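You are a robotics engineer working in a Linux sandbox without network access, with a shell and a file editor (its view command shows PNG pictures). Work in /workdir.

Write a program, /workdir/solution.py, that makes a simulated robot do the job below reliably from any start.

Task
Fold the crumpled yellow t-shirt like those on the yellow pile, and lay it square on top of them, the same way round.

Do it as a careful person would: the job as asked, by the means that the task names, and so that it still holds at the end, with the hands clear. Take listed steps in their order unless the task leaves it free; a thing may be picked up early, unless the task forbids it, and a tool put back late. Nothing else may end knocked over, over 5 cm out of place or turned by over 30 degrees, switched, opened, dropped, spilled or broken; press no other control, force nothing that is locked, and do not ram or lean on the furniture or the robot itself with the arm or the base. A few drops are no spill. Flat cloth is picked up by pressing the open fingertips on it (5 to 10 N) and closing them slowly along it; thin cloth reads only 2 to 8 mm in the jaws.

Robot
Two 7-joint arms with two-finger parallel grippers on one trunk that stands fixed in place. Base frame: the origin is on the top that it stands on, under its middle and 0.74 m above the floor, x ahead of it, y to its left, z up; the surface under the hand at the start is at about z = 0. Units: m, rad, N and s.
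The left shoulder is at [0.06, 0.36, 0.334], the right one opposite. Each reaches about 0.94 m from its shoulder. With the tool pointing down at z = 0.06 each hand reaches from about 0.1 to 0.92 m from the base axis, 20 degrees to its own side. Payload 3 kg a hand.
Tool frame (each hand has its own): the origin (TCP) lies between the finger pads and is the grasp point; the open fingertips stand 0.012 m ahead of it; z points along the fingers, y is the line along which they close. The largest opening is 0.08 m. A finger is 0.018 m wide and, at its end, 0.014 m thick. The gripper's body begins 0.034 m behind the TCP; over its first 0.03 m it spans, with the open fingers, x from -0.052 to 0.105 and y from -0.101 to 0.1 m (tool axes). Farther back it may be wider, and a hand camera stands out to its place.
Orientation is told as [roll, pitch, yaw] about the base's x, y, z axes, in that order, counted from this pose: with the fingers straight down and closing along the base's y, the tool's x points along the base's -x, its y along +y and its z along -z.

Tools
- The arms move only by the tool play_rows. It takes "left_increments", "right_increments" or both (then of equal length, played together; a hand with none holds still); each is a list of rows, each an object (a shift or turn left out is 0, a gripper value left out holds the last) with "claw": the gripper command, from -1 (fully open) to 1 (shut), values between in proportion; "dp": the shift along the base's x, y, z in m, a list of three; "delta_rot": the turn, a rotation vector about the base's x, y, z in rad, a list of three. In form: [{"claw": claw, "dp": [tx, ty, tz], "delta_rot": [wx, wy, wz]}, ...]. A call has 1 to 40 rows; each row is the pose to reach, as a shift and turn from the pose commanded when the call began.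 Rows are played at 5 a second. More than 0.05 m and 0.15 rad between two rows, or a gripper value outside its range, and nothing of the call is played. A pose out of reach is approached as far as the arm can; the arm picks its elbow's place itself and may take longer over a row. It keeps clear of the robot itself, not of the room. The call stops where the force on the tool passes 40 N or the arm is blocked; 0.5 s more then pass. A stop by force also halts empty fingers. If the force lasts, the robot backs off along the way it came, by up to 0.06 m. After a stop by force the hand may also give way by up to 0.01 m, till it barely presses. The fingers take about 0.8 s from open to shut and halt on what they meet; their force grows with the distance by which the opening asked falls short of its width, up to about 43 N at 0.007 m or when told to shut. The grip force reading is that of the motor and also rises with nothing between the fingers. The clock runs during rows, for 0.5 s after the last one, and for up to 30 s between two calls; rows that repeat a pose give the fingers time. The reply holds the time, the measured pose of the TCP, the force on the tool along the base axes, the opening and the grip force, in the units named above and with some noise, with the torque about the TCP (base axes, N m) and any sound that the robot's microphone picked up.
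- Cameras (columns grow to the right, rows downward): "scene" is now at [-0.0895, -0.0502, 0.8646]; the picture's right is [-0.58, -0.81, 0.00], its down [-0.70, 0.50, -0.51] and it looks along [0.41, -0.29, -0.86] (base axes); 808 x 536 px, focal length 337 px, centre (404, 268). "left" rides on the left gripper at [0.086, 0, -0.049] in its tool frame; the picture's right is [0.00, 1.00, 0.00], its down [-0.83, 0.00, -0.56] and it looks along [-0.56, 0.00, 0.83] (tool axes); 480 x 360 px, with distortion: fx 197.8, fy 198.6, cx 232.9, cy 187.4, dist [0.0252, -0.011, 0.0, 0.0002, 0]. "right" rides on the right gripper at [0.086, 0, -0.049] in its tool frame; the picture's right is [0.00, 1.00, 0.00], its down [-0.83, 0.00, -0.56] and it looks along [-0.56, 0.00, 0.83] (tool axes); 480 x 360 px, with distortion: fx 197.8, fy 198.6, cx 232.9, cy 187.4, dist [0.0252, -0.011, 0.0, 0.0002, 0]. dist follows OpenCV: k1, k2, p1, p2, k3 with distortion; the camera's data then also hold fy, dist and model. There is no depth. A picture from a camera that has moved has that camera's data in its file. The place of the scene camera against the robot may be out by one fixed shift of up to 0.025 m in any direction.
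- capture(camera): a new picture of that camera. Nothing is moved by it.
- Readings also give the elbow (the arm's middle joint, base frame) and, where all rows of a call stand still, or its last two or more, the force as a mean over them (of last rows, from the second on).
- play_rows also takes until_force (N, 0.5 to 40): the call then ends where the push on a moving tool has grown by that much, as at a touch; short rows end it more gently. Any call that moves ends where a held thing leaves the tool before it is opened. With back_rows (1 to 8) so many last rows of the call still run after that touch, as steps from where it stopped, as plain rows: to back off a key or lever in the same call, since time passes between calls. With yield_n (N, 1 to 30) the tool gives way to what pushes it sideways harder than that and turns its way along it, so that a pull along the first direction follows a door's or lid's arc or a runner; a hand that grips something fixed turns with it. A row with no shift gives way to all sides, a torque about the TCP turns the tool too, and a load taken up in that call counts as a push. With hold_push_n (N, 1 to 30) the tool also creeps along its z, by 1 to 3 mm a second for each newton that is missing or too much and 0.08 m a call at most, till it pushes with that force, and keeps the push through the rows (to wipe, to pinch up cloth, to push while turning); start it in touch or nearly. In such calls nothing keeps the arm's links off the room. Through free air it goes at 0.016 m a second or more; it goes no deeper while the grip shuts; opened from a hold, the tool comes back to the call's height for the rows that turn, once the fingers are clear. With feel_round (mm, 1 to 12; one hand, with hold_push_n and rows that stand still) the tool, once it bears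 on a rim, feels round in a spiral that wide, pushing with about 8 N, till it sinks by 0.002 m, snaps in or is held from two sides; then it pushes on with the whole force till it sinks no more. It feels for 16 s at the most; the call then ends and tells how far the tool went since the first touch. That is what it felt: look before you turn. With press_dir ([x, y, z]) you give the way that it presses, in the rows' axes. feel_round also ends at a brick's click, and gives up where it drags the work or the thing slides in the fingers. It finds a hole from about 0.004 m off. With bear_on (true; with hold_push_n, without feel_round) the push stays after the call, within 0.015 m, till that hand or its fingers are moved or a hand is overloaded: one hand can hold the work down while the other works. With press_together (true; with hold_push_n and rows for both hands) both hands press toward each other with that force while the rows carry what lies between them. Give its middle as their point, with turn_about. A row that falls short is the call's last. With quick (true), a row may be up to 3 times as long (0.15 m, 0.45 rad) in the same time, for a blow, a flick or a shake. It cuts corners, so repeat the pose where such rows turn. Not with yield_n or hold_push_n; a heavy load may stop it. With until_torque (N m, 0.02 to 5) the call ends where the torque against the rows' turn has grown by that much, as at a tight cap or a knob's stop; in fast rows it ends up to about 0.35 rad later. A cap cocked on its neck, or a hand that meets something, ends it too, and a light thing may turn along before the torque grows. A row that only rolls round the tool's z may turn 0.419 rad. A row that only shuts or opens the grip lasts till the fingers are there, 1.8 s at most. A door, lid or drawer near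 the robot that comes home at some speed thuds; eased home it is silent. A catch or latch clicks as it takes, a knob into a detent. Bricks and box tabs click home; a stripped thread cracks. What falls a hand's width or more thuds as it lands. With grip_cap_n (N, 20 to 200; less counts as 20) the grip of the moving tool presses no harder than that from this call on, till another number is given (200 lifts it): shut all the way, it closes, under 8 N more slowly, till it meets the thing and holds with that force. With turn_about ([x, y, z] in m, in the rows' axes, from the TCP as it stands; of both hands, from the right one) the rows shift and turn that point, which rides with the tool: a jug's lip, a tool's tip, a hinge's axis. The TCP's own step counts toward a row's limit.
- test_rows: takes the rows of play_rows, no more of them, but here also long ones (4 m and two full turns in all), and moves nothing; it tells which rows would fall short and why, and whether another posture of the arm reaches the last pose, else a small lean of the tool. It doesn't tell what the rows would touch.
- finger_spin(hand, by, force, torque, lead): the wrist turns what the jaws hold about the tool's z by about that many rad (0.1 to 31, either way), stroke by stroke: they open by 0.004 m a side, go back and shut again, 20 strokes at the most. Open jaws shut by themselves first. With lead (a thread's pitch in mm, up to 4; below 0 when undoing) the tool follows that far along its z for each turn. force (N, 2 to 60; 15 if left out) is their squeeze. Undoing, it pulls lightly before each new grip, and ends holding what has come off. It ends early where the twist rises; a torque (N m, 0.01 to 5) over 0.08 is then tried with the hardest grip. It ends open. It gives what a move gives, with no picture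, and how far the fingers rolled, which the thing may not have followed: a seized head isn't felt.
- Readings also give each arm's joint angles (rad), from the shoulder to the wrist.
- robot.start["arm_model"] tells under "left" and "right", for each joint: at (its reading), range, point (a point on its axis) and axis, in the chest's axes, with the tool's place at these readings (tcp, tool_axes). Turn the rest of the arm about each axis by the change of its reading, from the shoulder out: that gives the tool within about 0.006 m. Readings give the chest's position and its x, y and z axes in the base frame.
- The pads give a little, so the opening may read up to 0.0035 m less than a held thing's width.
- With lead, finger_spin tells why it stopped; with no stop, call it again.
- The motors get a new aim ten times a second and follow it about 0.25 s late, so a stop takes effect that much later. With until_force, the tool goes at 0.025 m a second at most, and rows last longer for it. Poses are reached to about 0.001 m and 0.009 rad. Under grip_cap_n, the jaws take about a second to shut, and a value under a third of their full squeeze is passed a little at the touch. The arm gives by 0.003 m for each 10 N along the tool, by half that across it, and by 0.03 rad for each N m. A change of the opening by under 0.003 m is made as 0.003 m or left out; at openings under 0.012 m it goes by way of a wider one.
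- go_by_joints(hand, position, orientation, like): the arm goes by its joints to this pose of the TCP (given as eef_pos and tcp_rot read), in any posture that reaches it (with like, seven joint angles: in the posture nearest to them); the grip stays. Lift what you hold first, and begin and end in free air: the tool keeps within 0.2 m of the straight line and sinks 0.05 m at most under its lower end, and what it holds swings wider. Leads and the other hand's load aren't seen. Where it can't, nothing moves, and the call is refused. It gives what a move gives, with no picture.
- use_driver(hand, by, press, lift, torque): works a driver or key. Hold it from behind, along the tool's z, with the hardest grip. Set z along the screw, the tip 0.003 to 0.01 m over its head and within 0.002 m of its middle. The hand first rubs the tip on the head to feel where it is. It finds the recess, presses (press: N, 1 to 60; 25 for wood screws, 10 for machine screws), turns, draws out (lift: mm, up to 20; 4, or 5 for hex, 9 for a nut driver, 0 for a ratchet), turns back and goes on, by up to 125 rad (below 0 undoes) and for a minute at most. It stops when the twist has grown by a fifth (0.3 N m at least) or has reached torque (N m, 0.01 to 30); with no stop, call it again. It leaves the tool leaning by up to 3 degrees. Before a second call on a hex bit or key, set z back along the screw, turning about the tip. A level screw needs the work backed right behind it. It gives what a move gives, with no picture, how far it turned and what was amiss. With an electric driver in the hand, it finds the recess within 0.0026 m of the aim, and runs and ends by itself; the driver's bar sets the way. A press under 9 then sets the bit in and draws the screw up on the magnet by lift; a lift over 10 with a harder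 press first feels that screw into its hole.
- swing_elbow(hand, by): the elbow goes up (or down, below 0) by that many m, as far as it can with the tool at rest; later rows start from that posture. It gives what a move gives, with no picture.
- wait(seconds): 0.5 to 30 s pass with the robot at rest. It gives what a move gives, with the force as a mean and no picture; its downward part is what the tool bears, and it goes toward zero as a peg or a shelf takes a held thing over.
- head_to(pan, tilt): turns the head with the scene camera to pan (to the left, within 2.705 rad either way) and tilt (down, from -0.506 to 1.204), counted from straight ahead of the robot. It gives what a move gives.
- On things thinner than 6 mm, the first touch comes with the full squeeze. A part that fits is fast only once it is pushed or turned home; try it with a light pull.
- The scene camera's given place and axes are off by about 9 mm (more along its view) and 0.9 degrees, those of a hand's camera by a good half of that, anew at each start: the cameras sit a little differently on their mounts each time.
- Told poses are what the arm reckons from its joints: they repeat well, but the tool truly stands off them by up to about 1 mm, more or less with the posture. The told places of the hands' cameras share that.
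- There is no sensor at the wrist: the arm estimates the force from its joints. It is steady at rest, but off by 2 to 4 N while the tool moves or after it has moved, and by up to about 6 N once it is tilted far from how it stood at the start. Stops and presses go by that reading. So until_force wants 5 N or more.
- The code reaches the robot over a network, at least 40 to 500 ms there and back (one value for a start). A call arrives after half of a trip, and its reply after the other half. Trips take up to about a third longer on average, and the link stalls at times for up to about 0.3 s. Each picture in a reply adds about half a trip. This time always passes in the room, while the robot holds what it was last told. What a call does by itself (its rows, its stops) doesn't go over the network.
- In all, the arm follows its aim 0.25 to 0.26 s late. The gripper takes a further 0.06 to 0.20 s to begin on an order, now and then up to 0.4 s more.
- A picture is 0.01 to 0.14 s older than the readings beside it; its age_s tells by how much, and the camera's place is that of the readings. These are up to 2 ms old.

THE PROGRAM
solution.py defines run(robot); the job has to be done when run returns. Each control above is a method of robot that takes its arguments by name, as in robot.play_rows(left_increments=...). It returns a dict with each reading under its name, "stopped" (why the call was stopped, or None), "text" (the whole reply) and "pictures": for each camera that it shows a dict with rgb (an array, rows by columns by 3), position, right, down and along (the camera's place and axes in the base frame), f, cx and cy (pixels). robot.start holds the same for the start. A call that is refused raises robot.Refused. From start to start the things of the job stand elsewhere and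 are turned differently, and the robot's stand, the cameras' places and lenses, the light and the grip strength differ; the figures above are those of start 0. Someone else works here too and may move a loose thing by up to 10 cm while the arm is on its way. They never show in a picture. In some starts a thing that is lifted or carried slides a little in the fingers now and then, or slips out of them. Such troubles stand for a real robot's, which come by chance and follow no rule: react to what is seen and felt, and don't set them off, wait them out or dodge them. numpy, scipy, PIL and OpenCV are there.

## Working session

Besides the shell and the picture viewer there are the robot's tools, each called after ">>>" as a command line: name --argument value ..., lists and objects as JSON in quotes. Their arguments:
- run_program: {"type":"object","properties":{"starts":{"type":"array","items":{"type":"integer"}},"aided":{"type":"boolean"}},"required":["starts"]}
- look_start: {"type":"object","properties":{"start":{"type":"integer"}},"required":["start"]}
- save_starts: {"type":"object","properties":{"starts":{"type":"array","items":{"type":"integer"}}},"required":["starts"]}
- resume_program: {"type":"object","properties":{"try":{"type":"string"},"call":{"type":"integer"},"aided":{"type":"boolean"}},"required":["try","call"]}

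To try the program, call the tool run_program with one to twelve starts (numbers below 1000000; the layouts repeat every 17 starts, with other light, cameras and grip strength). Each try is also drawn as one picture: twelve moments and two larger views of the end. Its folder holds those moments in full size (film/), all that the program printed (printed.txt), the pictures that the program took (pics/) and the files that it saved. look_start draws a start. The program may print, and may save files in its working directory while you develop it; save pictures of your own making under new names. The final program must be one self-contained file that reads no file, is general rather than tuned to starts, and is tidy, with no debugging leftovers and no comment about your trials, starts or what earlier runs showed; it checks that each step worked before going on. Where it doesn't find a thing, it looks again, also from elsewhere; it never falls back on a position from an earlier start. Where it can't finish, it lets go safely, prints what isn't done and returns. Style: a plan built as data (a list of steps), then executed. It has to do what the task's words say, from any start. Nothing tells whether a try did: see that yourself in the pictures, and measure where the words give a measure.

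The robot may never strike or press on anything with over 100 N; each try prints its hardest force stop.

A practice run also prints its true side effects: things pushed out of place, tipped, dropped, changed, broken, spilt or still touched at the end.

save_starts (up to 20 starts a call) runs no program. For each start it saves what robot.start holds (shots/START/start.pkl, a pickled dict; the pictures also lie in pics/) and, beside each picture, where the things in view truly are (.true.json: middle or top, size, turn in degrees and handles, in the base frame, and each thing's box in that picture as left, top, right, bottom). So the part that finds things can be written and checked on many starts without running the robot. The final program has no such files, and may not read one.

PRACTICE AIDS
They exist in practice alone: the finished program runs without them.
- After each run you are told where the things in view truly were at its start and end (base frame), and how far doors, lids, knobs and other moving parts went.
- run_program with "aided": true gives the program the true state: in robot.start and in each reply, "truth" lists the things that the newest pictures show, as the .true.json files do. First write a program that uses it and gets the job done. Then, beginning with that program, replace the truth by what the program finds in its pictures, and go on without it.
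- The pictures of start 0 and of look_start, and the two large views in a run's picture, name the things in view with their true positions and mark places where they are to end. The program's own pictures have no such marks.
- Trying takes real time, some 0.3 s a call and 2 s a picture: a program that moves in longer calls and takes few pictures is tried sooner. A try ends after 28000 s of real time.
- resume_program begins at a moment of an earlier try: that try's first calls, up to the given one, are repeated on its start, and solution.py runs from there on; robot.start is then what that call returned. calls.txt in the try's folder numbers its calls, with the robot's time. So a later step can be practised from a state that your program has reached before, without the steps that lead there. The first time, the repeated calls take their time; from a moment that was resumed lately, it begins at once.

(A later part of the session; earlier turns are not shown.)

```bash
cd /workdir; ls; wc -l src/*.py; cat src/exp.py; cat src/lib.py
```

```text
build.sh
pics
runs
shots
solution.py
src
start0
tools
   44 src/dev.py
   18 src/exp.py
  309 src/lib.py
  163 src/lib_old.py
  183 src/motion.py
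   84 src/shirt.py
  176 src/vision.py
  977 total

def run(robot):
    x = X(robot, '011_start16'); a = x.a; h = 'left'
    mid, u, half, L, c = x.end_of('bundle', 0.015, np.array([0,-1]))
    x.slide('left', c, (x.edge+0.04-half,0.22), -math.pi/2, 0)
    m = x.overview((0.42,0.22)).map(0.01); cloth = blobs(m.cloth, 0.01)[0]; pts = MAP_XY[cloth]; y = (pts[:,1].max()+pts[:,1].min())/2+0.005
    p = np.array([x.edge+0.016, y]); Y = math.pi/2
    a.to({h: Pose(p+[0.02,0], 0.14, Y, (-1,0)), 'right': Pose((0.36,-0.1),0.2,YAW['right'],(0,0.5))}, speed=0.5, opening={h:0.07})
    a.to({h: Pose(p+[0.045,0], 0.025, Y, (-1,0))}).rest(0.2).to({h: Pose(p, 0.011, Y, (-1,0))}, speed=0.1).rest(0.2).play(); x.shots()
    x.close([h], 0.07); x.shots()
    hang = 0.19-0.025; top = 0.042
    a.to({h: Pose(p+[-0.02,0], 0.08, Y, (-0.9,0))}, speed=0.15).rest(0.2).play(); x.shots()
    a.to({h: Pose(p+[-0.07,0], hang+top+0.045, Y, (0,0))}, speed=0.15).rest(0.6).play(); x.shots()
    s = x.pc+[0,-0.09]
    a.to({h: Pose(s, hang+top+0.045, 0)}, speed=0.2).rest(0.6).play(); x.shot('left')
    a.to({h: Pose(s, hang+top+0.015, 0)}, speed=0.1).to({h: Pose(s+[0,hang], top+0.04, 0, (0,-0.7))}, speed=0.1).rest(0.2).play(); x.shot('left')
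    a.rest(0.4, {h:0.03}).to({h: a.goal[h].shifted((0,0.04),0.02)}, speed=0.08).to({h: a.goal[h].at(0.16)})
    x.overview(x.pc)


FOLD = 0.092
HEM = 0.41
KEYS = [(np.array([down, side * wide]), unit([out[0], side * out[1]]), name + '+-'[side < 0]) for side in (1, -1)
        for down, wide, out, name in ((HEM, FOLD, (1, 0), 'H'), (0.021, FOLD, (-0.88, 0.48), 'P'), (0.115, 0.25, (-0.3, 1), 'S'))]
Sight = namedtuple("Sight", "cloth bare sun sea rgb")
YAW = INWARD_YAW

def tips(mask, radius=0.03):
    pts = outline_of(mask)
    k = disc(radius).astype(np.float32); k /= k.sum()
    inside = sample(cv2.filter2D(mask.astype(np.float32), -1, k), pts)
    return pts, inside
def tip_axis(mask, p, radius=0.04):
    xy = MAP_XY[mask]; near = xy[np.linalg.norm(xy-p, axis=1) < radius]
    return unit(p - near.mean(0))
def snap(mask, p, out, reach=0.025):
    t = np.arange(-reach, reach, 0.0005)
    v = sample(cv2.GaussianBlur(mask.astype(np.float32),(0,0),1.0), p + t[:,None]*out) > 0.5
    cross = np.flatnonzero(v[:-1] & ~v[1:])
    return None if not len(cross) else p + t[cross[np.abs(t[cross]).argmin()]]*out

def hold_cost(u, v):
    if u[0] < v[0]: u, v = v, u
    if u[0] < 0.35 or v[0] > 0.14 or np.linalg.norm(u-v) < 0.35: return math.inf
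    side = np.sign(u[1])
    return min(abs(side*v[1]-FOLD) + 0.5*abs(side*u[1]-FOLD), 0.09 + np.linalg.norm(v - [0.115, -side*0.25]))

class X:
    def __init__(s, robot, src=None):
        s.robot = Log(robot); s.a = Arms(s.robot)
        if src:
            s.mounts, s.pc, s.edge = pickle.load(open(f'/workdir/runs/{src}/survey.pkl','rb'))
            s.setup()
            for h in HANDS: s.a.goal[h] = Pose(s.a.goal[h].xy, s.a.goal[h].z, s.a.goal[h].yaw)
    def setup(s):
        s.box = s.pc + np.array([[.125,.105],[.125,-.11],[-.135,-.11],[-.135,.105]])
        s.yc = min(0.0, s.pc[1]-0.33); EDGE[0] = s.edge
        pickle.dump(s.mounts, open('mounts.pkl','wb')); pickle.dump((s.mounts, s.pc, s.edge), open('survey.pkl','wb'))
    def survey(s):
        a = s.a
        s.robot.head_to(pan=0, tilt=1.1)
        a.to(dict(left=Pose((0.44,0.42),0.30,0,(-0.5,0)), right=Pose((0.44,-0.22),0.30,0,(-0.5,0))),speed=0.5).rest(0.4).play()
        shots = [(c, s.shot(c)) for c in HANDS]
        a.to(dict(left=Pose((0.38,0.25),0.26,YAW['left']), right=Pose((0.38,-0.28),0.26,YAW['right'])),speed=0.5).rest(0.4).play()
        shots += [(c, s.shot(c)) for c in ('scene','left','right')]
        s.mounts, n = calibrate(shots)
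        M = View('left', shots[0][1], s.mounts['left']).map(0.035); s.pc = MAP_XY[blobs(M.sun,0.0008)[0]].mean(0) - [0.026,0]
        T = blobs(shrink(View('scene', shots[2][1], s.mounts['scene']).map(0).table, 0.004), 0.01)[0]
        s.edge = float(np.median(np.where(T, MAP_XY[...,0], 0).max(0)[np.abs(MAP_XY[0,:,1])<0.15])) + 0.004
        log('edge', s.edge, 'pile', s.pc, n); s.setup()
    def shot(s, c): return s.robot.capture(camera=c)['pictures'][c]
    def look(s, cams=('scene',), z=0.004):
        cloth = np.zeros(MAP_SHAPE,bool); table = cloth.copy(); first=None
        for c in cams:
            v = View(c, s.shot(c), s.mounts[c]); m = v.map(z)
            sh = np.vstack([s.box, v.ground(v.pixels(s.box,0.045), z)])
            ok = ~paint(cv2.convexHull(sh.astype(np.float32))[:,0])
            cloth |= m.cloth & grow(m.yellow,0.03) & ok; table |= (m.table | m.floor & (MAP_XY[...,0]>s.edge-0.01)) & ok
            first = first or m
        mask = ndimage.binary_fill_holes(shrink(grow(cloth & ~table,0.004),0.004))
        mask = blobs(grow(shrink(mask,0.002),0.002), 0.002)[0]
        return Sight(mask, table & ~mask, first.sun & mask, first.sea & shrink(mask, 0.006), first.rgb)
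    def grip_pose(s, h, xy, closing, near_yaw):
        """lean about the closing line only"""
        d = unit(closing); side = across(d); side = side*np.sign(side @ (SHOULDER[h][:2]-xy))
        leans = np.outer(np.arange(0,0.66,0.01), side)
        reach, tilt = arm_posture(h, np.append(xy,0.02), leans)
        cramp = np.maximum(0.0, np.maximum(LEAST_WRIST_REACH - reach, 0.3 * (tilt - MOST_BACK_TILT)))
        return Pose(xy, 0.10, wrap(heading(d)-math.pi/2, near_yaw, math.pi), leans[cramp.argmin()])
    def pinch(s, grips, z=0.0125, gap=0.05, yaws={}):
        a = s.a
        above = {h: s.grip_pose(h, np.array(p), d, yaws.get(h, 0.7*YAW[h])) for h,(p,d) in grips.items()}
        a.to(above, speed=0.6, opening={h: gap for h in grips})
        low = {}
        for h, g in above.items():
            e = eased(h, g.at(z))
            tip = e.rotation.apply([[x,y,-0.012] for x in (.009,-.009) for y in (gap/2+.007,-gap/2-.007)])[:,2].min()
            low[h] = g.at(z-0.012-tip)
        a.to({h: g.at(g.z+0.025) for h,g in low.items()}, speed=0.24).rest(0.2)
        a.to(low, speed=0.045).rest(0.2).play()
        for _ in range(3):
            if not a.rest(0.2, {h:gap/2 for h in grips}).rest(0.2, {h:0 for h in grips}).play(): break
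        return all(a.width(h) > 0.0006 for h in grips)
    def release(s, hands):
        a = s.a
        a.rest(0.2, {h:0.05 for h in hands})
        a.to({h: a.goal[h].at(a.goal[h].z+0.08) for h in hands}, speed=0.4)
    def two(s, l, r, speed=0.24, yaw=None):
        yaw = yaw or {h: s.a.goal[h].yaw for h in HANDS}
        return s.a.to(dict(left=Pose(l[:2], l[2], yaw['left']), right=Pose(r[:2], r[2], yaw['right'])), speed=speed)
    def park(s, h): return Pose((0.42, SIDE[h]*0.42), 0.25, YAW[h])
    def straighten(s, h):
        q = list(s.a.state[h+'_joint angles'])
        if abs(q[2]) > 0.2:
            like = [q[0]+q[2], q[1], 0.0, q[3], 0.0, q[5], q[6]]
            s.a.state = s.robot.go_by_joints(hand=h, position=s.a.state[h+'_eef_pos'], orientation=s.a.state[h+'_tcp_rot'], like=like)
    def show(s, name='', cams=('scene',)):
        v = s.look(cams); draw(v.rgb, v.cloth, name=name); return v
    def both(s, x, z, span, yaw): return {h: Pose((x, s.yc+SIDE[h]*span/2), z, yaw[h]) for h in HANDS}
    def gap(s): return np.linalg.norm(s.a.aim['left'].position-s.a.aim['right'].position)
    def strip(s, p, d, z=0.0135):
        a = s.a
        a.to({'left': s.park('left')}, speed=0.6)
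        s.pinch({'right': (p-0.005*d, d)}, z=z)
        y0 = min(0.17, s.pc[1]-0.2); Y = YAW['right']
        a.to({'right': a.goal['right'].at(0.15)}, speed=0.5)
        a.to({'right': Pose((0.33, y0), 0.56, Y)}, speed=0.5).rest(0.4)
        a.to({'right': Pose((0.33, y0), 0.47, Y)}, speed=0.3)
        a.to({'right': Pose((0.38, y0-0.52), 0.07, Y), 'left': Pose((0.40,y0+0.14),0.24,YAW['left'])}, speed=0.35).play()
        s.straighten('left')
        v = s.look(('scene','left'))
        pts, ins = tips(v.cloth); dist = np.linalg.norm(pts-a.aim['right'].xy,axis=1)
        i = (dist - 0.15*ins).argmax(); p = pts[i]
        d = tip_axis(v.cloth, p); draw(v.rgb, v.cloth, [p], f'len {dist[i]:.3f} {dist.max():.3f} w {a.width("right")}')
        s.pinch({'left': (p-0.004*d, d)}, gap=0.04)
        return s.gap()
    def spread(s, span, collar=None, probe=False):
        a = s.a
        def both(x, z, span, lean=0.0, turn=0.0):
            mid = np.array([x, s.yc]); u = direction(math.pi/2+turn)
            return {h: Pose(mid+SIDE[h]*span/2*u, z, YAW[h]+turn, SIDE[h]*lean*u) for h in HANDS}
        a.to({h: a.goal[h].at(0.10) for h in HANDS}, speed=0.4)
        a.to(both(s.edge-0.08, 0.38, span), speed=0.4).rest(0.6).play()
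        pic = s.shot('scene')
        if probe:
            for k in range(1,6):
                a.to(both(s.edge-0.08, 0.38, span+0.008*k), speed=0.1).rest(0.6).play(); s.shot('scene')
            span += 0.012
        a.to(both(s.edge+0.08, 0.33, span), speed=0.3).to(both(s.edge+0.08, 0.05, span), speed=0.3).rest(0.4)
        turn, depth = 0.0, 0.30
        if collar:
            turn = 0.27*SIDE[collar]; depth = 0.24*math.cos(0.27) + (span/2+0.027)*math.sin(0.27) - 0.03
        a.to(both(s.edge-0.13, 0.035, span, 0, turn/2), speed=0.15).to(both(s.edge-depth, 0.022, span, 0.3, turn), speed=0.12).rest(0.2).play()
        s.shot('scene')
        ends = [a.aim[h].xy for h in HANDS]
        a.rest(0.2, {h: 0.04 for h in HANDS})
        a.to({h: a.goal[h].at(0.10) for h in HANDS}, speed=0.24)
        s.clear()
        return ends
    def clear(s):
        s.a.to({h: Pose((0.40, s.yc+SIDE[h]*0.30), 0.26, YAW[h]) for h in HANDS}, speed=0.5).play()
        for h in HANDS: s.straighten(h)
    def fit(s, ends):
        v = s.look(); on = MAP_XY[...,0] < s.edge-0.006
        d, err = fit_drape(v.cloth & (on | grow(v.cloth & on, 0.02)), v.bare & on, ends)
        log('fit', err, d and d.in_cut(np.array(ends),1.0).round(3).tolist(), 'sun', area_of(v.sun), 'sea', area_of(v.sea))
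        return v, d, err
    def fold_line(s, d):
        best = None
        for side in (1,-1):
            k = np.array([[0.42-0.012, side*FOLD],[0.021+0.014, side*FOLD]])
            loc = d.in_crease(k)[:,1]
            if loc[0]*loc[1] <= 0 or np.abs(loc).min() < 0.04: continue
            xy = d.on_table(k); free = outside_cut(d.in_cut(xy, -np.sign(loc[0]))).min()
            if best is None or free > best[0]: best = (free, xy)
        return best
    def unfold(s, cycles=6):
        a = s.a
        v = s.look(('scene','left','right'), 0.01)
        pts, ins = tips(v.cloth); p = pts[ins.argmin()]
        span = s.strip(p, tip_axis(v.cloth,p), 0.015)
        for k in range(cycles):
            ends = s.spread(span)
            v, d, err = s.fit(ends)
            line = [d.on_table(along_outline(CUT,0.01))] if d else []
            pick = s.fold_line(d) if err < 0.014 else None
            log('pick', pick)
            if pick is None or pick[0] < 0.012:
                pts, ins = tips(v.cloth); i = (np.minimum(pts[:,0], s.edge-0.03) - 0.3*ins).argmax(); p = pts[i]
                draw(v.rgb, v.cloth, [p], f'poor {err:.4f}', line)
                if k < cycles-1: span = s.strip(p-0.015*tip_axis(v.cloth,p), tip_axis(v.cloth,p))
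                continue
            xy = pick[1][np.argsort(-pick[1][:,1])]
            draw(v.rgb, v.cloth, xy, f'{err:.4f} free {pick[0]:.3f}', line)
            if k == cycles-1: break
            along = unit(xy[0]-xy[1]); turn = heading(along) - math.pi/2
            s.pinch({h: (p, across(along)) for h, p in zip(HANDS, xy)}, gap=0.04, yaws={h: YAW[h]+turn for h in HANDS})
            span = np.linalg.norm(xy[0]-xy[1])
    def fold_b(s, v, d, width=0.189):
        a = s.a
        side = -np.sign(d.in_cut(d.values[:2], 1.0)[1])
        out = d.table_axes[1]
        corner = d.on_table(np.array([0.42-0.02, side*0.152-side*0.02]))
        end = snap(v.cloth, corner+[0,0.02], np.array([0,1.0]), 0.04)
        hem = snap(v.cloth, end + [0.02,-0.02], out, 0.04)
        pts = outline_of(v.cloth); tip = pts[pts[:,0] > pts[:,0].max()-0.008].mean(0); tip[0] = pts[:,0].max()
        hh, sh = HANDS
        log('hem', hem, 'tip', tip, 'edge', s.edge)
        clip = Pose((s.edge+0.017, tip[1]), 0.007, YAW[sh], (-1.0, 0))
        a.to({sh: Pose((s.edge+0.05, tip[1]), 0.12, YAW[sh], clip.lean)}, speed=0.5, opening={sh: 0.05})
        a.to({sh: Pose((s.edge+0.045, tip[1]), 0.012, YAW[sh], clip.lean)}, speed=0.24).rest(0.2).to({sh: clip}, speed=0.1).rest(0.2).play()
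        a.rest(0.2, {sh: 0}).play()
        s.pinch({hh: (hem-0.006*out, out)}, gap=0.04, z=0.0125)
        start = dict(a.goal); cre = {h: snap(v.cloth, np.array([d.values[0], y]), -out, 0.04) for h, y in ((hh, hem[1]), (sh, -0.1+s.yc))}
        R = {hh: (hem - cre[hh]) @ out - width, sh: (tip - cre[sh]) @ out - width}
        log('R', R)
        for t in np.linspace(0, math.pi, 9)[1:]:
            g = {}
            for h, p, short in ((hh, hem, 0.008), (sh, tip, 0.02)):
                c = p - out*R[h]
                lean = start[h].lean*max(0, 1-t/(math.pi/2)) + out*0.3*max(0, t/(math.pi/2)-1)
                r0 = (start[h].xy - c) @ out
                rr = r0 + (R[h] - short - r0)*t/math.pi
                g[h] = Pose(c + out*rr*math.cos(t), start[h].z + (0.026-start[h].z)*t/math.pi + 0.85*rr*math.sin(t), start[h].yaw, lean)
            a.to(g, speed=0.12)
        a.rest(0.2).play()
        a.rest(0.2, {h: 0.03 for h in HANDS})
        a.to({h: Pose(a.goal[h].xy-0.02*out, 0.10, a.goal[h].yaw) for h in HANDS}, speed=0.2); s.clear()
    def shots(s):
        for c in ('scene',)+HANDS: s.shot(c)
    def rect(s, name, z=0.008):
        v = s.look(z=z); box = cv2.boxPoints(cv2.minAreaRect(outline_of(v.cloth).astype(np.float32))).astype(float)
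        u, w = box[1]-box[0], box[2]-box[1]
        if abs(u[1]) < abs(w[1]): u, w = w, u
        u = u*np.sign(u[1])
        draw(v.rgb, v.cloth, name=f'{name} {np.linalg.norm(u):.3f} x {np.linalg.norm(w):.3f}', lines=[box]); log(name, box.mean(0), u, w)
        return box.mean(0), unit(u), np.linalg.norm(u), np.linalg.norm(w)
    def pair(s, mid, z, u, half, lean=(0,0)):
        """u points out of the strip's end"""
        w = across(u); w = w*np.sign(w[0]); far = 'left' if u[1] > 0 else 'right'
        return {far: Pose(mid+half*w, z, heading(w), -0.6*w+lean), OTHER[far]: Pose(mid-half*w, z, heading(w), lean)}
    def tips_at(s, h, g, z, gap):
        return g.at(z-eased(h, g.at(0.02)).rotation.apply([[x,y,-0.012] for x in (.009,-.009) for y in (gap/2+.014,-gap/2-.014)])[:,2].min())
    def close(s, hands, gap):
        for _ in range(3):
            if not s.a.rest(0.2, {h:gap/2 for h in hands}).rest(0.2, {h:0 for h in hands}).play(): break
    def end_of(s, name, z, end, cams=('scene',)):
        v = s.look(cams, z=z); box = cv2.boxPoints(cv2.minAreaRect(outline_of(v.cloth).astype(np.float32))).astype(float)
        u, w = box[1]-box[0], box[2]-box[1]
        if abs(u@end) < abs(w@end): u, w = w, u
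        L = np.linalg.norm(u); u = unit(u*np.sign(u@end)); w = -across(u); c = box.mean(0)
        sides = [snap(v.cloth, c+u*(L/2-0.03)+k*0.09*w, k*w, 0.04) for k in (1,-1)]
        mid = (sides[0]+sides[1])/2; half = (sides[0]-sides[1])@w/2
        ends = [snap(v.cloth, mid+k*(half-0.02)*w+0.02*u, u, 0.04) for k in (1,-1)]
        mid = mid + u*(((ends[0]+ends[1])/2-mid)@u)
        draw(v.rgb, v.cloth, sides+ends, f'{name} {L:.3f} x {2*half:.3f}', lines=[box]); log(name, c, L, half*2, mid)
        return mid, u, half, (mid-c)@u + L/2, c
    def cross(s, end, inset=0.025):
        a = s.a; mid, u, half, L, _ = s.end_of('strip', 0.007, np.array([0,end])); half -= 0.016
        far = 'left' if end > 0 else 'right'; gap = 0.04; mid = mid-0.008*u
        up = s.pair(mid, 0.12, u, half)
        a.to({far: Pose(up[far].xy+[0.05,0.04*end], 0.14, up[far].yaw, up[far].lean)}, speed=0.5, opening={h: gap for h in HANDS})
        a.to(up, speed=0.4)
        low = {h: s.tips_at(h, g, 0.001, gap) for h, g in up.items()}
        a.to({h: g.at(g.z+0.03) for h,g in low.items()}, speed=0.24).rest(0.2)
        log('why', a.to(low, speed=0.045).rest(0.2).play()); s.close(HANDS, gap); s.shots()
        H = 0.5*L-0.025; half += 0.003
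        a.to(s.pair(mid+0.03*u, 0.12, u, half), speed=0.15).to(s.pair(mid+0.045*u, H+0.025, u, half), speed=0.15)
        top = mid-0.06*u
        a.to(s.pair(top, H, u, half), speed=0.15).rest(0.4)
        log('why', a.play()); s.shots()
        v = s.look((far,), 0.005); tail = [snap(v.cloth, top-0.21*u+k*0.05*across(u), -u, 0.09) for k in (1,-1)]
        draw(v.rgb, v.cloth, tail, 'tail'); reach = (top-(tail[0]+tail[1])/2)@u - inset; log('reach', reach)
        for t in np.linspace(0, math.pi/2, 6)[1:]:
            a.to(s.pair(top-u*reach*math.sin(t), 0.04+(H-0.04)*math.cos(t), u, half, u*0.45*math.sin(t)), speed=0.12)
        log('why', a.rest(0.2).play()); s.shots()
        a.rest(0.4, {h: 0.03 for h in HANDS})
        a.to({h: Pose(g.xy-0.035*u, g.z+0.005, g.yaw, g.lean) for h, g in a.goal.items()}, speed=0.1)
        a.to({h: g.at(0.12) for h, g in a.goal.items()}, speed=0.3)
        a.to({far: Pose((0.45, s.yc+0.12*end), 0.2, -0.5*end)}, speed=0.4); s.clear()
    def overview(s, xy):
        s.a.to({'left': Pose(np.array(xy)+[0.10,0], 0.30, 0, (-0.55,0))}, speed=0.5).rest(0.4).play(); return View('left', s.shot('left'), s.mounts['left'])
    def slide(s, h, c, to, yaw, turn, top=0.0, force=5):
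        a = s.a
        a.to({h: Pose(c, top+0.09, yaw)}, speed=0.5, opening={h: 0.08}).to({h: Pose(c, top+0.035, yaw)}, speed=0.2).rest(0.4).play()
        a.to({h: a.goal[h].at(top+0.004)}, speed=0.05).play(until_force=force)
        a.to({h: Pose(to, a.goal[h].z, yaw+turn)}, speed=0.1, rows=round(abs(turn)/0.09)+1).rest(0.2)
        a.to({h: a.goal[h].at(top+0.12)}, speed=0.3)
    def print_pose(s, xy, z):
        m = s.overview(xy).map(z); sun = blobs(m.sun, 0.0006)[0]; c = MAP_XY[sun].mean(0)
        sea = blobs(m.sea & grow(sun, 0.09), 0.002)[0]
        box = cv2.boxPoints(cv2.minAreaRect(outline_of(sea).astype(np.float32))).astype(float)
        u = max((box[1]-box[0], box[2]-box[1]), key=np.linalg.norm); u = unit(across(u)); u = u*np.sign(u@(box.mean(0)-c))
        draw(m.rgb, blobs(m.cloth,0.01)[0], [c], 'pile', [box]); log('print', c-0.026*u, heading(u))
        return c-0.026*u, heading(u)
    def side_by_side(s, mid, z, half, pitch, splay, turn=0.0):
        return {h: Pose.of(np.append(mid+SIDE[h]*half*across(direction(turn)), z),
                Rotation.from_euler('zxyz'[:3], [YAW[h], -SIDE[h]*splay[h], -pitch]) if not turn else
                Rotation.from_rotvec([0,0,turn])*Rotation.from_euler('zxy', [YAW[h], -SIDE[h]*splay[h], -pitch]), YAW[h]) for h in HANDS}
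    def clip_end(s):
        a = s.a; mid, u, half, L, c = s.end_of('overhang', 0.008, np.array([1.0,0])); half -= 0.018
        spl = dict(left=0.3, right=0.3); p = np.array([s.edge+0.016, mid[1]])
        a.to(s.side_by_side(p+[0.02,0], 0.14, half+0.04, -1.0, spl), speed=0.5, opening={h:0.07 for h in HANDS})
        a.to(s.side_by_side(p+[0.045,0], 0.025, half, -1.0, spl), speed=0.24).rest(0.2)
        log('why', a.to(s.side_by_side(p, 0.011, half, -1.0, spl), speed=0.1).rest(0.2).play()); s.shots()
        s.close(HANDS, 0.07); s.shots()
        return p, half, L-(mid[0]-p[0])
    def lay(s, p, half, hang, pile, turn, pitch, end_z=0.035):
        a = s.a; top = 0.042; spl = dict(left=0.3, right=0.3); half += 0.003; H = hang+top+0.035
        a.to(s.side_by_side(p+[-0.02,0], 0.08, half, -0.9, spl), speed=0.15)
        a.to(s.side_by_side(p+[-0.08,0], H, half, -0.2, spl), speed=0.15).rest(0.2)
        log('why', a.play()); s.shots()
        u = direction(turn); far = pile+0.1145*u; spl = dict(left=0.6, right=0.65)
        start = far-0.005*u
        a.to(s.side_by_side(start, H, half, 0, spl, turn), speed=0.2).rest(1.0)
        log('why', a.play()); s.shots()
        a.to(s.side_by_side(start, hang+top+0.008, half, 0, spl, turn), speed=0.1)
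        run = hang-(0.0 if pitch > 0 else 0.02)
        for f in (0.25,0.5,0.75,1.0):
            a.to(s.side_by_side(start-u*run*f, top+end_z+(1-f)*(hang+0.008-end_z), half, pitch*f, spl, turn), speed=0.1)
            if f == 0.5: log('why', a.play()); s.shots()
        log('why', a.rest(0.2).play()); s.shots()
        a.rest(0.4, {h: 0.03 for h in HANDS})
        if pitch > 0: a.to({h: g.shifted(-0.025*u, 0.012) for h, g in a.goal.items()}, speed=0.08)
        a.to({h: g.shifted((0,0.02*SIDE[h]), 0.06) for h, g in a.goal.items()}, speed=0.2)
        a.to({'right': Pose((0.40, -0.1), 0.26, YAW['right']), 'left': Pose((0.40, pile[1]+0.1), 0.26, YAW['left'])}, speed=0.5)
        log('why', a.play())
```

```bash
cd /workdir; cat src/motion.py src/vision.py
```

```text
import math
import time
from collections import namedtuple

import cv2
import numpy as np
from scipy import ndimage, optimize
from scipy.spatial.transform import Rotation

HANDS = ("left", "right")
OTHER = {"left": "right", "right": "left"}
SIDE = {"left": 1.0, "right": -1.0}


def unit(vector):
    vector = np.asarray(vector, float)
    return vector / max(np.linalg.norm(vector), 1e-9)


def heading(vector):
    return math.atan2(vector[1], vector[0])


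def direction(angle):
    return np.array([math.cos(angle), math.sin(angle)])


def across(vector):
    """The vector turned a quarter turn to the left."""
    return np.array([-vector[1], vector[0]])


def wrap(angle, middle=0.0, period=2 * math.pi):
    return middle + (angle - middle + period / 2) % period - period / 2


# ---------------------------------------------------------------- arms

SHOULDER = {"left": np.array([0.06, 0.36, 0.334]), "right": np.array([0.06, -0.36, 0.334])}
UPPER_ARM, FOREARM, ELBOW_OFFSET = 0.3266, 0.3928, 0.2554
WRIST_BACK, WRIST_ASIDE = 0.207, 0.088
LEAST_WRIST_REACH = 0.245       # nearer to its shoulder, the arm swings its elbow round
MOST_BACK_TILT = 0.55           # of the upper arm: a wall stands close behind the robot
INWARD_YAW = {"left": -math.pi / 2, "right": math.pi / 2}
MAX_ROWS = 40
EDGE = [0.6]
ROW_TIME = 0.2


class Pose(namedtuple("Pose", "xy z yaw lean")):
    """A tool pose: the fingers are tipped toward the level vector lean, by its length in rad."""

    def __new__(cls, xy, z, yaw, lean=(0.0, 0.0)):
        return super().__new__(cls, np.array(xy, float), float(z), float(yaw), np.array(lean, float))

    @property
    def position(self):
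        return np.append(self.xy, self.z)

    @property
    def rotation(self):
        return Rotation.from_rotvec([self.lean[1], -self.lean[0], 0.0]) * Rotation.from_rotvec([0.0, 0.0, self.yaw])

    @classmethod
    def of(cls, position, rotation, near_yaw):
        fingers = rotation.apply([0.0, 0.0, -1.0])
        lean = unit(fingers[:2]) * math.acos(np.clip(-fingers[2], -1, 1))
        yaw = (cls((0, 0), 0, 0, lean).rotation.inv() * rotation).as_rotvec()[2]
        return cls(position[:2], position[2], wrap(yaw, near_yaw), lean)

    def at(self, z):
        return Pose(self.xy, z, self.yaw, self.lean)

    def shifted(self, xy, z=0.0):
        return Pose(self.xy + xy, self.z + z, self.yaw, self.lean)

    def toward(self, goal, share):
        return Pose(*(here + share * (there - here) for here, there in zip(self, goal)))


def arm_posture(hand, position, leans):
    """The wrist's distance from the shoulder and the upper arm's backward tilt, for each lean of the tool."""
    angle = np.linalg.norm(leans, axis=1, keepdims=True)
    back = np.column_stack([-leans * np.sinc(angle / math.pi), np.cos(angle)])
    flange = position + WRIST_BACK * back - SHOULDER[hand]
    aside = np.array([0.0, 0.0, 0.3]) - flange
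    aside -= back * (aside * back).sum(1, keepdims=True)
    wrist = flange + WRIST_ASIDE * aside / np.linalg.norm(aside, axis=1, keepdims=True)
    reach = np.linalg.norm(wrist, axis=1)
    spread = np.arccos(np.clip((UPPER_ARM ** 2 + reach ** 2 - FOREARM ** 2) / (2 * UPPER_ARM * reach), -1, 1))
    return reach, spread + ELBOW_OFFSET - np.arccos(wrist[:, 2] / reach)


def eased(hand, pose):
    """The pose with its fingers tipped toward the robot as far as the arm needs, and its body off the table."""
    leans = pose.lean - np.outer(np.arange(0.0, 1.35, 0.005), [1.0, 0.0])
    reach, tilt = arm_posture(hand, pose.position, leans)
    cramp = np.maximum(0.0, np.maximum(LEAST_WRIST_REACH - reach, 0.3 * (tilt - MOST_BACK_TILT)))
    pose = Pose(pose.xy, pose.z, pose.yaw, leans[cramp.argmin()])
    body = pose.rotation.apply([[x, y, 0.034] for x in (0.052, -0.105) for y in (0.1, -0.1)])
    over_table = pose.xy[0] + body[:, 0] < EDGE[0] + 0.02
    return pose.at(np.max(0.004 - body[over_table, 2], initial=pose.z))


def jaw_yaw(hand, closing):
    """The yaw at which the fingers close along a direction, with the camera away from the other hand."""
    return wrap(heading(closing) - math.pi / 2, 0.9 * INWARD_YAW[hand], math.pi)


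class Arms:
    """Queues rows for both hands and plays them in as few calls as possible."""

    def __init__(self, robot):
        self.robot = robot
        self.state = robot.start
        self.goal = {hand: self.measured(hand) for hand in HANDS}
        self.aim = dict(self.goal)
        self.queue = []

    def measured(self, hand):
        rotation = Rotation.from_euler("xyz", self.state[hand + "_tcp_rot"])
        return Pose.of(self.state[hand + "_eef_pos"], rotation, 0.7 * INWARD_YAW[hand])

    def width(self, hand):
        return self.state[hand + "_width"]

    def push(self, hand):
        return self.state[hand + "_ft_force"][2]

    def to(self, goals, speed=0.24, rows=1, opening=None):
        """Queues a straight move; a speed over 0.25 m/s uses the robot's long rows."""
        start, self.goal = self.goal, {**self.goal, **goals}

        def poses(share):
            return {hand: eased(hand, start[hand].toward(self.goal[hand], share)) if hand in goals else before[hand]
                    for hand in HANDS}

        before = self.queue[-1][0] if self.queue else self.aim
        step = speed * ROW_TIME
        shares = np.linspace(0.0, 1.0, 13)
        path = [before] + [poses(share) for share in shares[1:]]
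        cost = np.cumsum([0.0] + [1e-6 + max(
            max(np.linalg.norm(b[hand].position - a[hand].position) / step,
                (b[hand].rotation * a[hand].rotation.inv()).magnitude() / np.clip(2.2 * step, 0.1, 0.3))
            for hand in HANDS) for a, b in zip(path, path[1:])])
        rows = max(rows, math.ceil(cost[-1]))
        claws = {hand: float(np.clip(1.0 - gap / 0.04, -1.0, 1.0)) for hand, gap in (opening or {}).items()}
        for share in np.interp(np.arange(1, rows + 1) / rows * cost[-1], cost, shares):
            self.queue.append((poses(share), claws, speed > 0.25))
        return self

    def rest(self, seconds, opening=None):
        return self.to({}, rows=max(1, round(seconds / ROW_TIME)), opening=opening)

    def rows_for(self, hand, part):
        aim, rows = self.aim[hand], []
        for poses, claws, _ in part:
            rows.append({"dp": (poses[hand].position - aim.position).tolist(),
                         "delta_rot": (poses[hand].rotation * aim.rotation.inv()).as_rotvec().tolist()})
            if hand in claws:
                rows[-1]["claw"] = claws[hand]
        return rows if any("claw" in row or np.abs(row["dp"] + row["delta_rot"]).max() > 1e-6 for row in rows) else None

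    def play(self, **options):
        """Plays the queue; returns why it was stopped, or None."""
        queue, self.queue = self.queue, []
        for first in range(0, len(queue), MAX_ROWS):
            part = queue[first:first + MAX_ROWS]
            rows = {hand: self.rows_for(hand, part) for hand in HANDS}
            moving = [hand for hand in HANDS if rows[hand]]
            if not moving:
                self.state = self.robot.wait(seconds=max(0.5, ROW_TIME * len(part)))
                continue
            quick = {"quick": True} if any(row[2] for row in part) else {}
            self.state = self.robot.play_rows(**{hand + "_increments": rows[hand] for hand in moving}, **quick, **options)
            astray = [hand for hand in moving
                      if np.linalg.norm(part[-1][0][hand].position - self.measured(hand).position) > 0.015]
            if self.state["stopped"] or astray:
                self.aim.update({hand: self.measured(hand) for hand in moving})
                self.goal = dict(self.aim)
                return self.state["stopped"] or "the %s hand fell short" % astray[0]
            self.aim.update({hand: part[-1][0][hand] for hand in moving})
        return None


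# ---------------------------------------------------------------- pictures and maps

CELL = 0.002
MAP_LOW = np.array([-0.02, -0.80])
MAP_SHAPE = (320, 900)
MAP_XY = MAP_LOW + CELL * np.stack(np.indices(MAP_SHAPE), axis=-1)


def disc(radius):
    size = 2 * round(radius / CELL) + 1
    return cv2.getStructuringElement(cv2.MORPH_ELLIPSE, (size, size))


def grow(mask, radius):
    return cv2.dilate(mask.astype(np.uint8), disc(radius)) > 0


def shrink(mask, radius):
    return cv2.erode(mask.astype(np.uint8), disc(radius)) > 0


def blobs(mask, least_area):
    """The connected parts of a mask, largest first."""
    count, labels, stats, _ = cv2.connectedComponentsWithStats(mask.astype(np.uint8))
    order = sorted(range(1, count), key=lambda k: -stats[k, cv2.CC_STAT_AREA])
    return [labels == k for k in order if stats[k, cv2.CC_STAT_AREA] * CELL ** 2 >= least_area]


def area_of(mask):
    return float(mask.sum()) * CELL ** 2


def paint(polygon):
    mask = np.zeros(MAP_SHAPE, np.uint8)
    cells = (np.asarray(polygon) - MAP_LOW) / CELL
    cv2.fillPoly(mask, [np.round(8 * cells[:, ::-1]).astype(np.int32)], 1, shift=3)
    return mask > 0


def sample(field, points):
    cells = (np.asarray(points) - MAP_LOW) / CELL
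    return ndimage.map_coordinates(field, np.moveaxis(cells, -1, 0), order=1, mode="nearest")


def outline_of(mask):
    contours, _ = cv2.findContours(mask.astype(np.uint8), cv2.RETR_EXTERNAL, cv2.CHAIN_APPROX_NONE)
    return MAP_LOW + CELL * max(contours, key=len)[:, 0, ::-1]


class View:
    """One picture with its camera; mount is the camera's error (shift, turn) in its own axes."""

    def __init__(self, name, picture, mount=np.zeros(6)):
        self.name, self.picture = name, picture
        told = np.column_stack([picture["right"], picture["down"], picture["along"]])
        self.axes = told @ Rotation.from_rotvec(mount[3:]).as_matrix()
        self.place = np.asarray(picture["position"], float) + told @ mount[:3]
        self.focal = np.array([picture["f"], picture.get("fy", picture["f"])])
        self.centre = np.array([picture["cx"], picture["cy"]])
        self.radial = picture.get("dist", [0.0, 0.0])[:2]

    def swell(self, ray):
        square = np.minimum((ray ** 2).sum(-1, keepdims=True), 3.0)
        return 1.0 + self.radial[0] * square + self.radial[1] * square ** 2

    def pixels(self, xy, z):
        local = (xy - self.place[:2]) @ self.axes[:2] + (z - self.place[2]) * self.axes[2]
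        ray = local[..., :2] / np.maximum(local[..., 2:], 1e-3)
        return self.centre + self.focal * ray * self.swell(ray)

    def ground(self, pixels, z):
        seen = ray = (pixels - self.centre) / self.focal
        for _ in range(3):
            ray = seen / self.swell(ray)
        sight = ray @ self.axes[:, :2].T + self.axes[:, 2]
        return self.place[:2] + sight[..., :2] * (z - self.place[2]) / sight[..., 2:]

    def map(self, z):
        """The picture redrawn from above on a level plane."""
        return Colours(self.picture["rgb"], self.pixels(MAP_XY, z))


def chroma(rgb):
    log = np.log(rgb + 8.0)
    return log[..., 0] - log[..., 1], log[..., 2] - log[..., 1], log.mean(-1)


class Colours:
    """A picture sampled at a grid of pixels and sorted by colour, measured against the table's blue."""

    def __init__(self, rgb, pixels):
        rgb = cv2.GaussianBlur(rgb.astype(np.float32), (0, 0), 0.6)
        red, blue, _ = chroma(rgb[::3, ::3])
        bluish = (blue - red > 0.25) & (blue > 0.1)
        usable = bluish.sum() > 200
        table_red, table_blue = (np.median(red[bluish]), np.median(blue[bluish])) if usable else (-0.18, 0.25)
        pixels = pixels.astype(np.float32)
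        self.seen = ((pixels > 1) & (pixels < np.array(rgb.shape[1::-1]) - 2)).all(-1)
        self.rgb = cv2.remap(rgb, pixels[..., 0], pixels[..., 1], cv2.INTER_LINEAR)
        red, blue, self.light = chroma(self.rgb)
        red, blue = red - table_red, blue - table_blue
        off_grey = red + 0.7 * blue
        self.table = self.seen & (np.abs(off_grey) < 0.08) & (blue > -0.11)
        self.yellow = self.seen & (blue < -0.5) & (red > 0.08) & (off_grey < -0.11)
        self.sun = self.seen & (red > 0.7) & (blue < -0.6)
        self.sea = self.seen & (off_grey < -0.11) & (red < 0.03) & (blue > -0.3)
        self.floor = self.seen & (off_grey > 0.12) & (blue > -0.58)
        self.cloth = self.seen & ((off_grey < -0.11) | (blue < -0.7) & (red > 0.3))

    def grain(self):
        """The table's fine mottling, and where it is clearly visible."""
        weight = shrink(cv2.medianBlur(self.table.astype(np.uint8), 5), 0.008).astype(np.float32)

        def smooth(sigma):
            return cv2.GaussianBlur(self.light * weight, (0, 0), sigma) / (cv2.GaussianBlur(weight, (0, 0), sigma) + 1e-4)

        return np.clip(smooth(1.2) - smooth(4.0), -0.012, 0.012) * weight, weight


def match_grain(first, second, reach):
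    """Pairs of map points at which two maps show the same patch of table."""
    (grain_a, weight_a), (grain_b, weight_b) = first, second
    half, pairs = 22, []
    edge = half + reach
    grain_b = np.pad(grain_b, edge)
    cover = cv2.blur(weight_a * weight_b, (2 * half + 1, 2 * half + 1))
    for i in range(half, MAP_SHAPE[0] - half, half):
        for j in range(half, MAP_SHAPE[1] - half, half):
            if cover[i, j] < 0.7:
                continue
            score = cv2.matchTemplate(grain_b[i:i + 2 * edge + 1, j:j + 2 * edge + 1],
                                      grain_a[i - half:i + half + 1, j - half:j + half + 1], cv2.TM_CCOEFF_NORMED)
            r, c = np.unravel_index(score.argmax(), score.shape)
            if score[r, c] < 0.35 or not (0 < r < 2 * reach and 0 < c < 2 * reach):
                continue
            fine = [0.5 * (before - after) / (before - 2 * peak + after - 1e-9)
                    for before, peak, after in (score[r - 1:r + 2, c], score[r, c - 1:c + 2])]
            pairs.append([MAP_XY[i, j], MAP_XY[i, j] + CELL * (np.array([r, c]) + fine - reach)])
    return np.array(pairs).reshape(-1, 2, 2)


def calibrate(shots):
    """Finds the mount errors under which all pictures show the table's grain at the same places."""
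    names = ("scene",) + HANDS
    spread = np.array([[0.015] * 3 + [0.012] * 3] + [[0.004] * 3 + [0.007] * 3] * 2)
    mounts = np.zeros((3, 6))

    def views_for(values):
        return [View(name, picture, values[names.index(name)]) for name, picture in shots]

    def gaps(values, matches):
        views = views_for(values)
        return np.concatenate([views[a].ground(pixels_a, 0.0) - views[b].ground(pixels_b, 0.0)
                               for a, b, pixels_a, pixels_b in matches])

    def misfit(scaled, matches, slack):
        gap = gaps(scaled.reshape(3, 6) * spread, matches) / slack
        return np.concatenate([(gap / np.sqrt(1.0 + (gap ** 2).sum(1, keepdims=True) / 4.0)).ravel(), scaled])

    agreeing = 0
    for reach, slacks in ((30, (0.02, 0.008, 0.003)), (5, (0.0015,))):
        views = views_for(mounts)
        grains = [view.map(0.0).grain() for view in views]
        matches = []
        for b in range(len(views)):
            for a in range(b):
                if views[a].name != "scene" or views[b].name != "scene":
                    pairs = match_grain(grains[a], grains[b], reach)
                    matches.append((a, b, views[a].pixels(pairs[:, 0], 0.0), views[b].pixels(pairs[:, 1], 0.0)))
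        for slack in slacks:
            mounts = spread * optimize.least_squares(misfit, (mounts / spread).ravel(), args=(matches, slack),
                                                     max_nfev=15).x.reshape(3, 6)
        agreeing = int((np.linalg.norm(gaps(mounts, matches), axis=1) < 0.003).sum())
    return dict(zip(names, mounts)), agreeing
```

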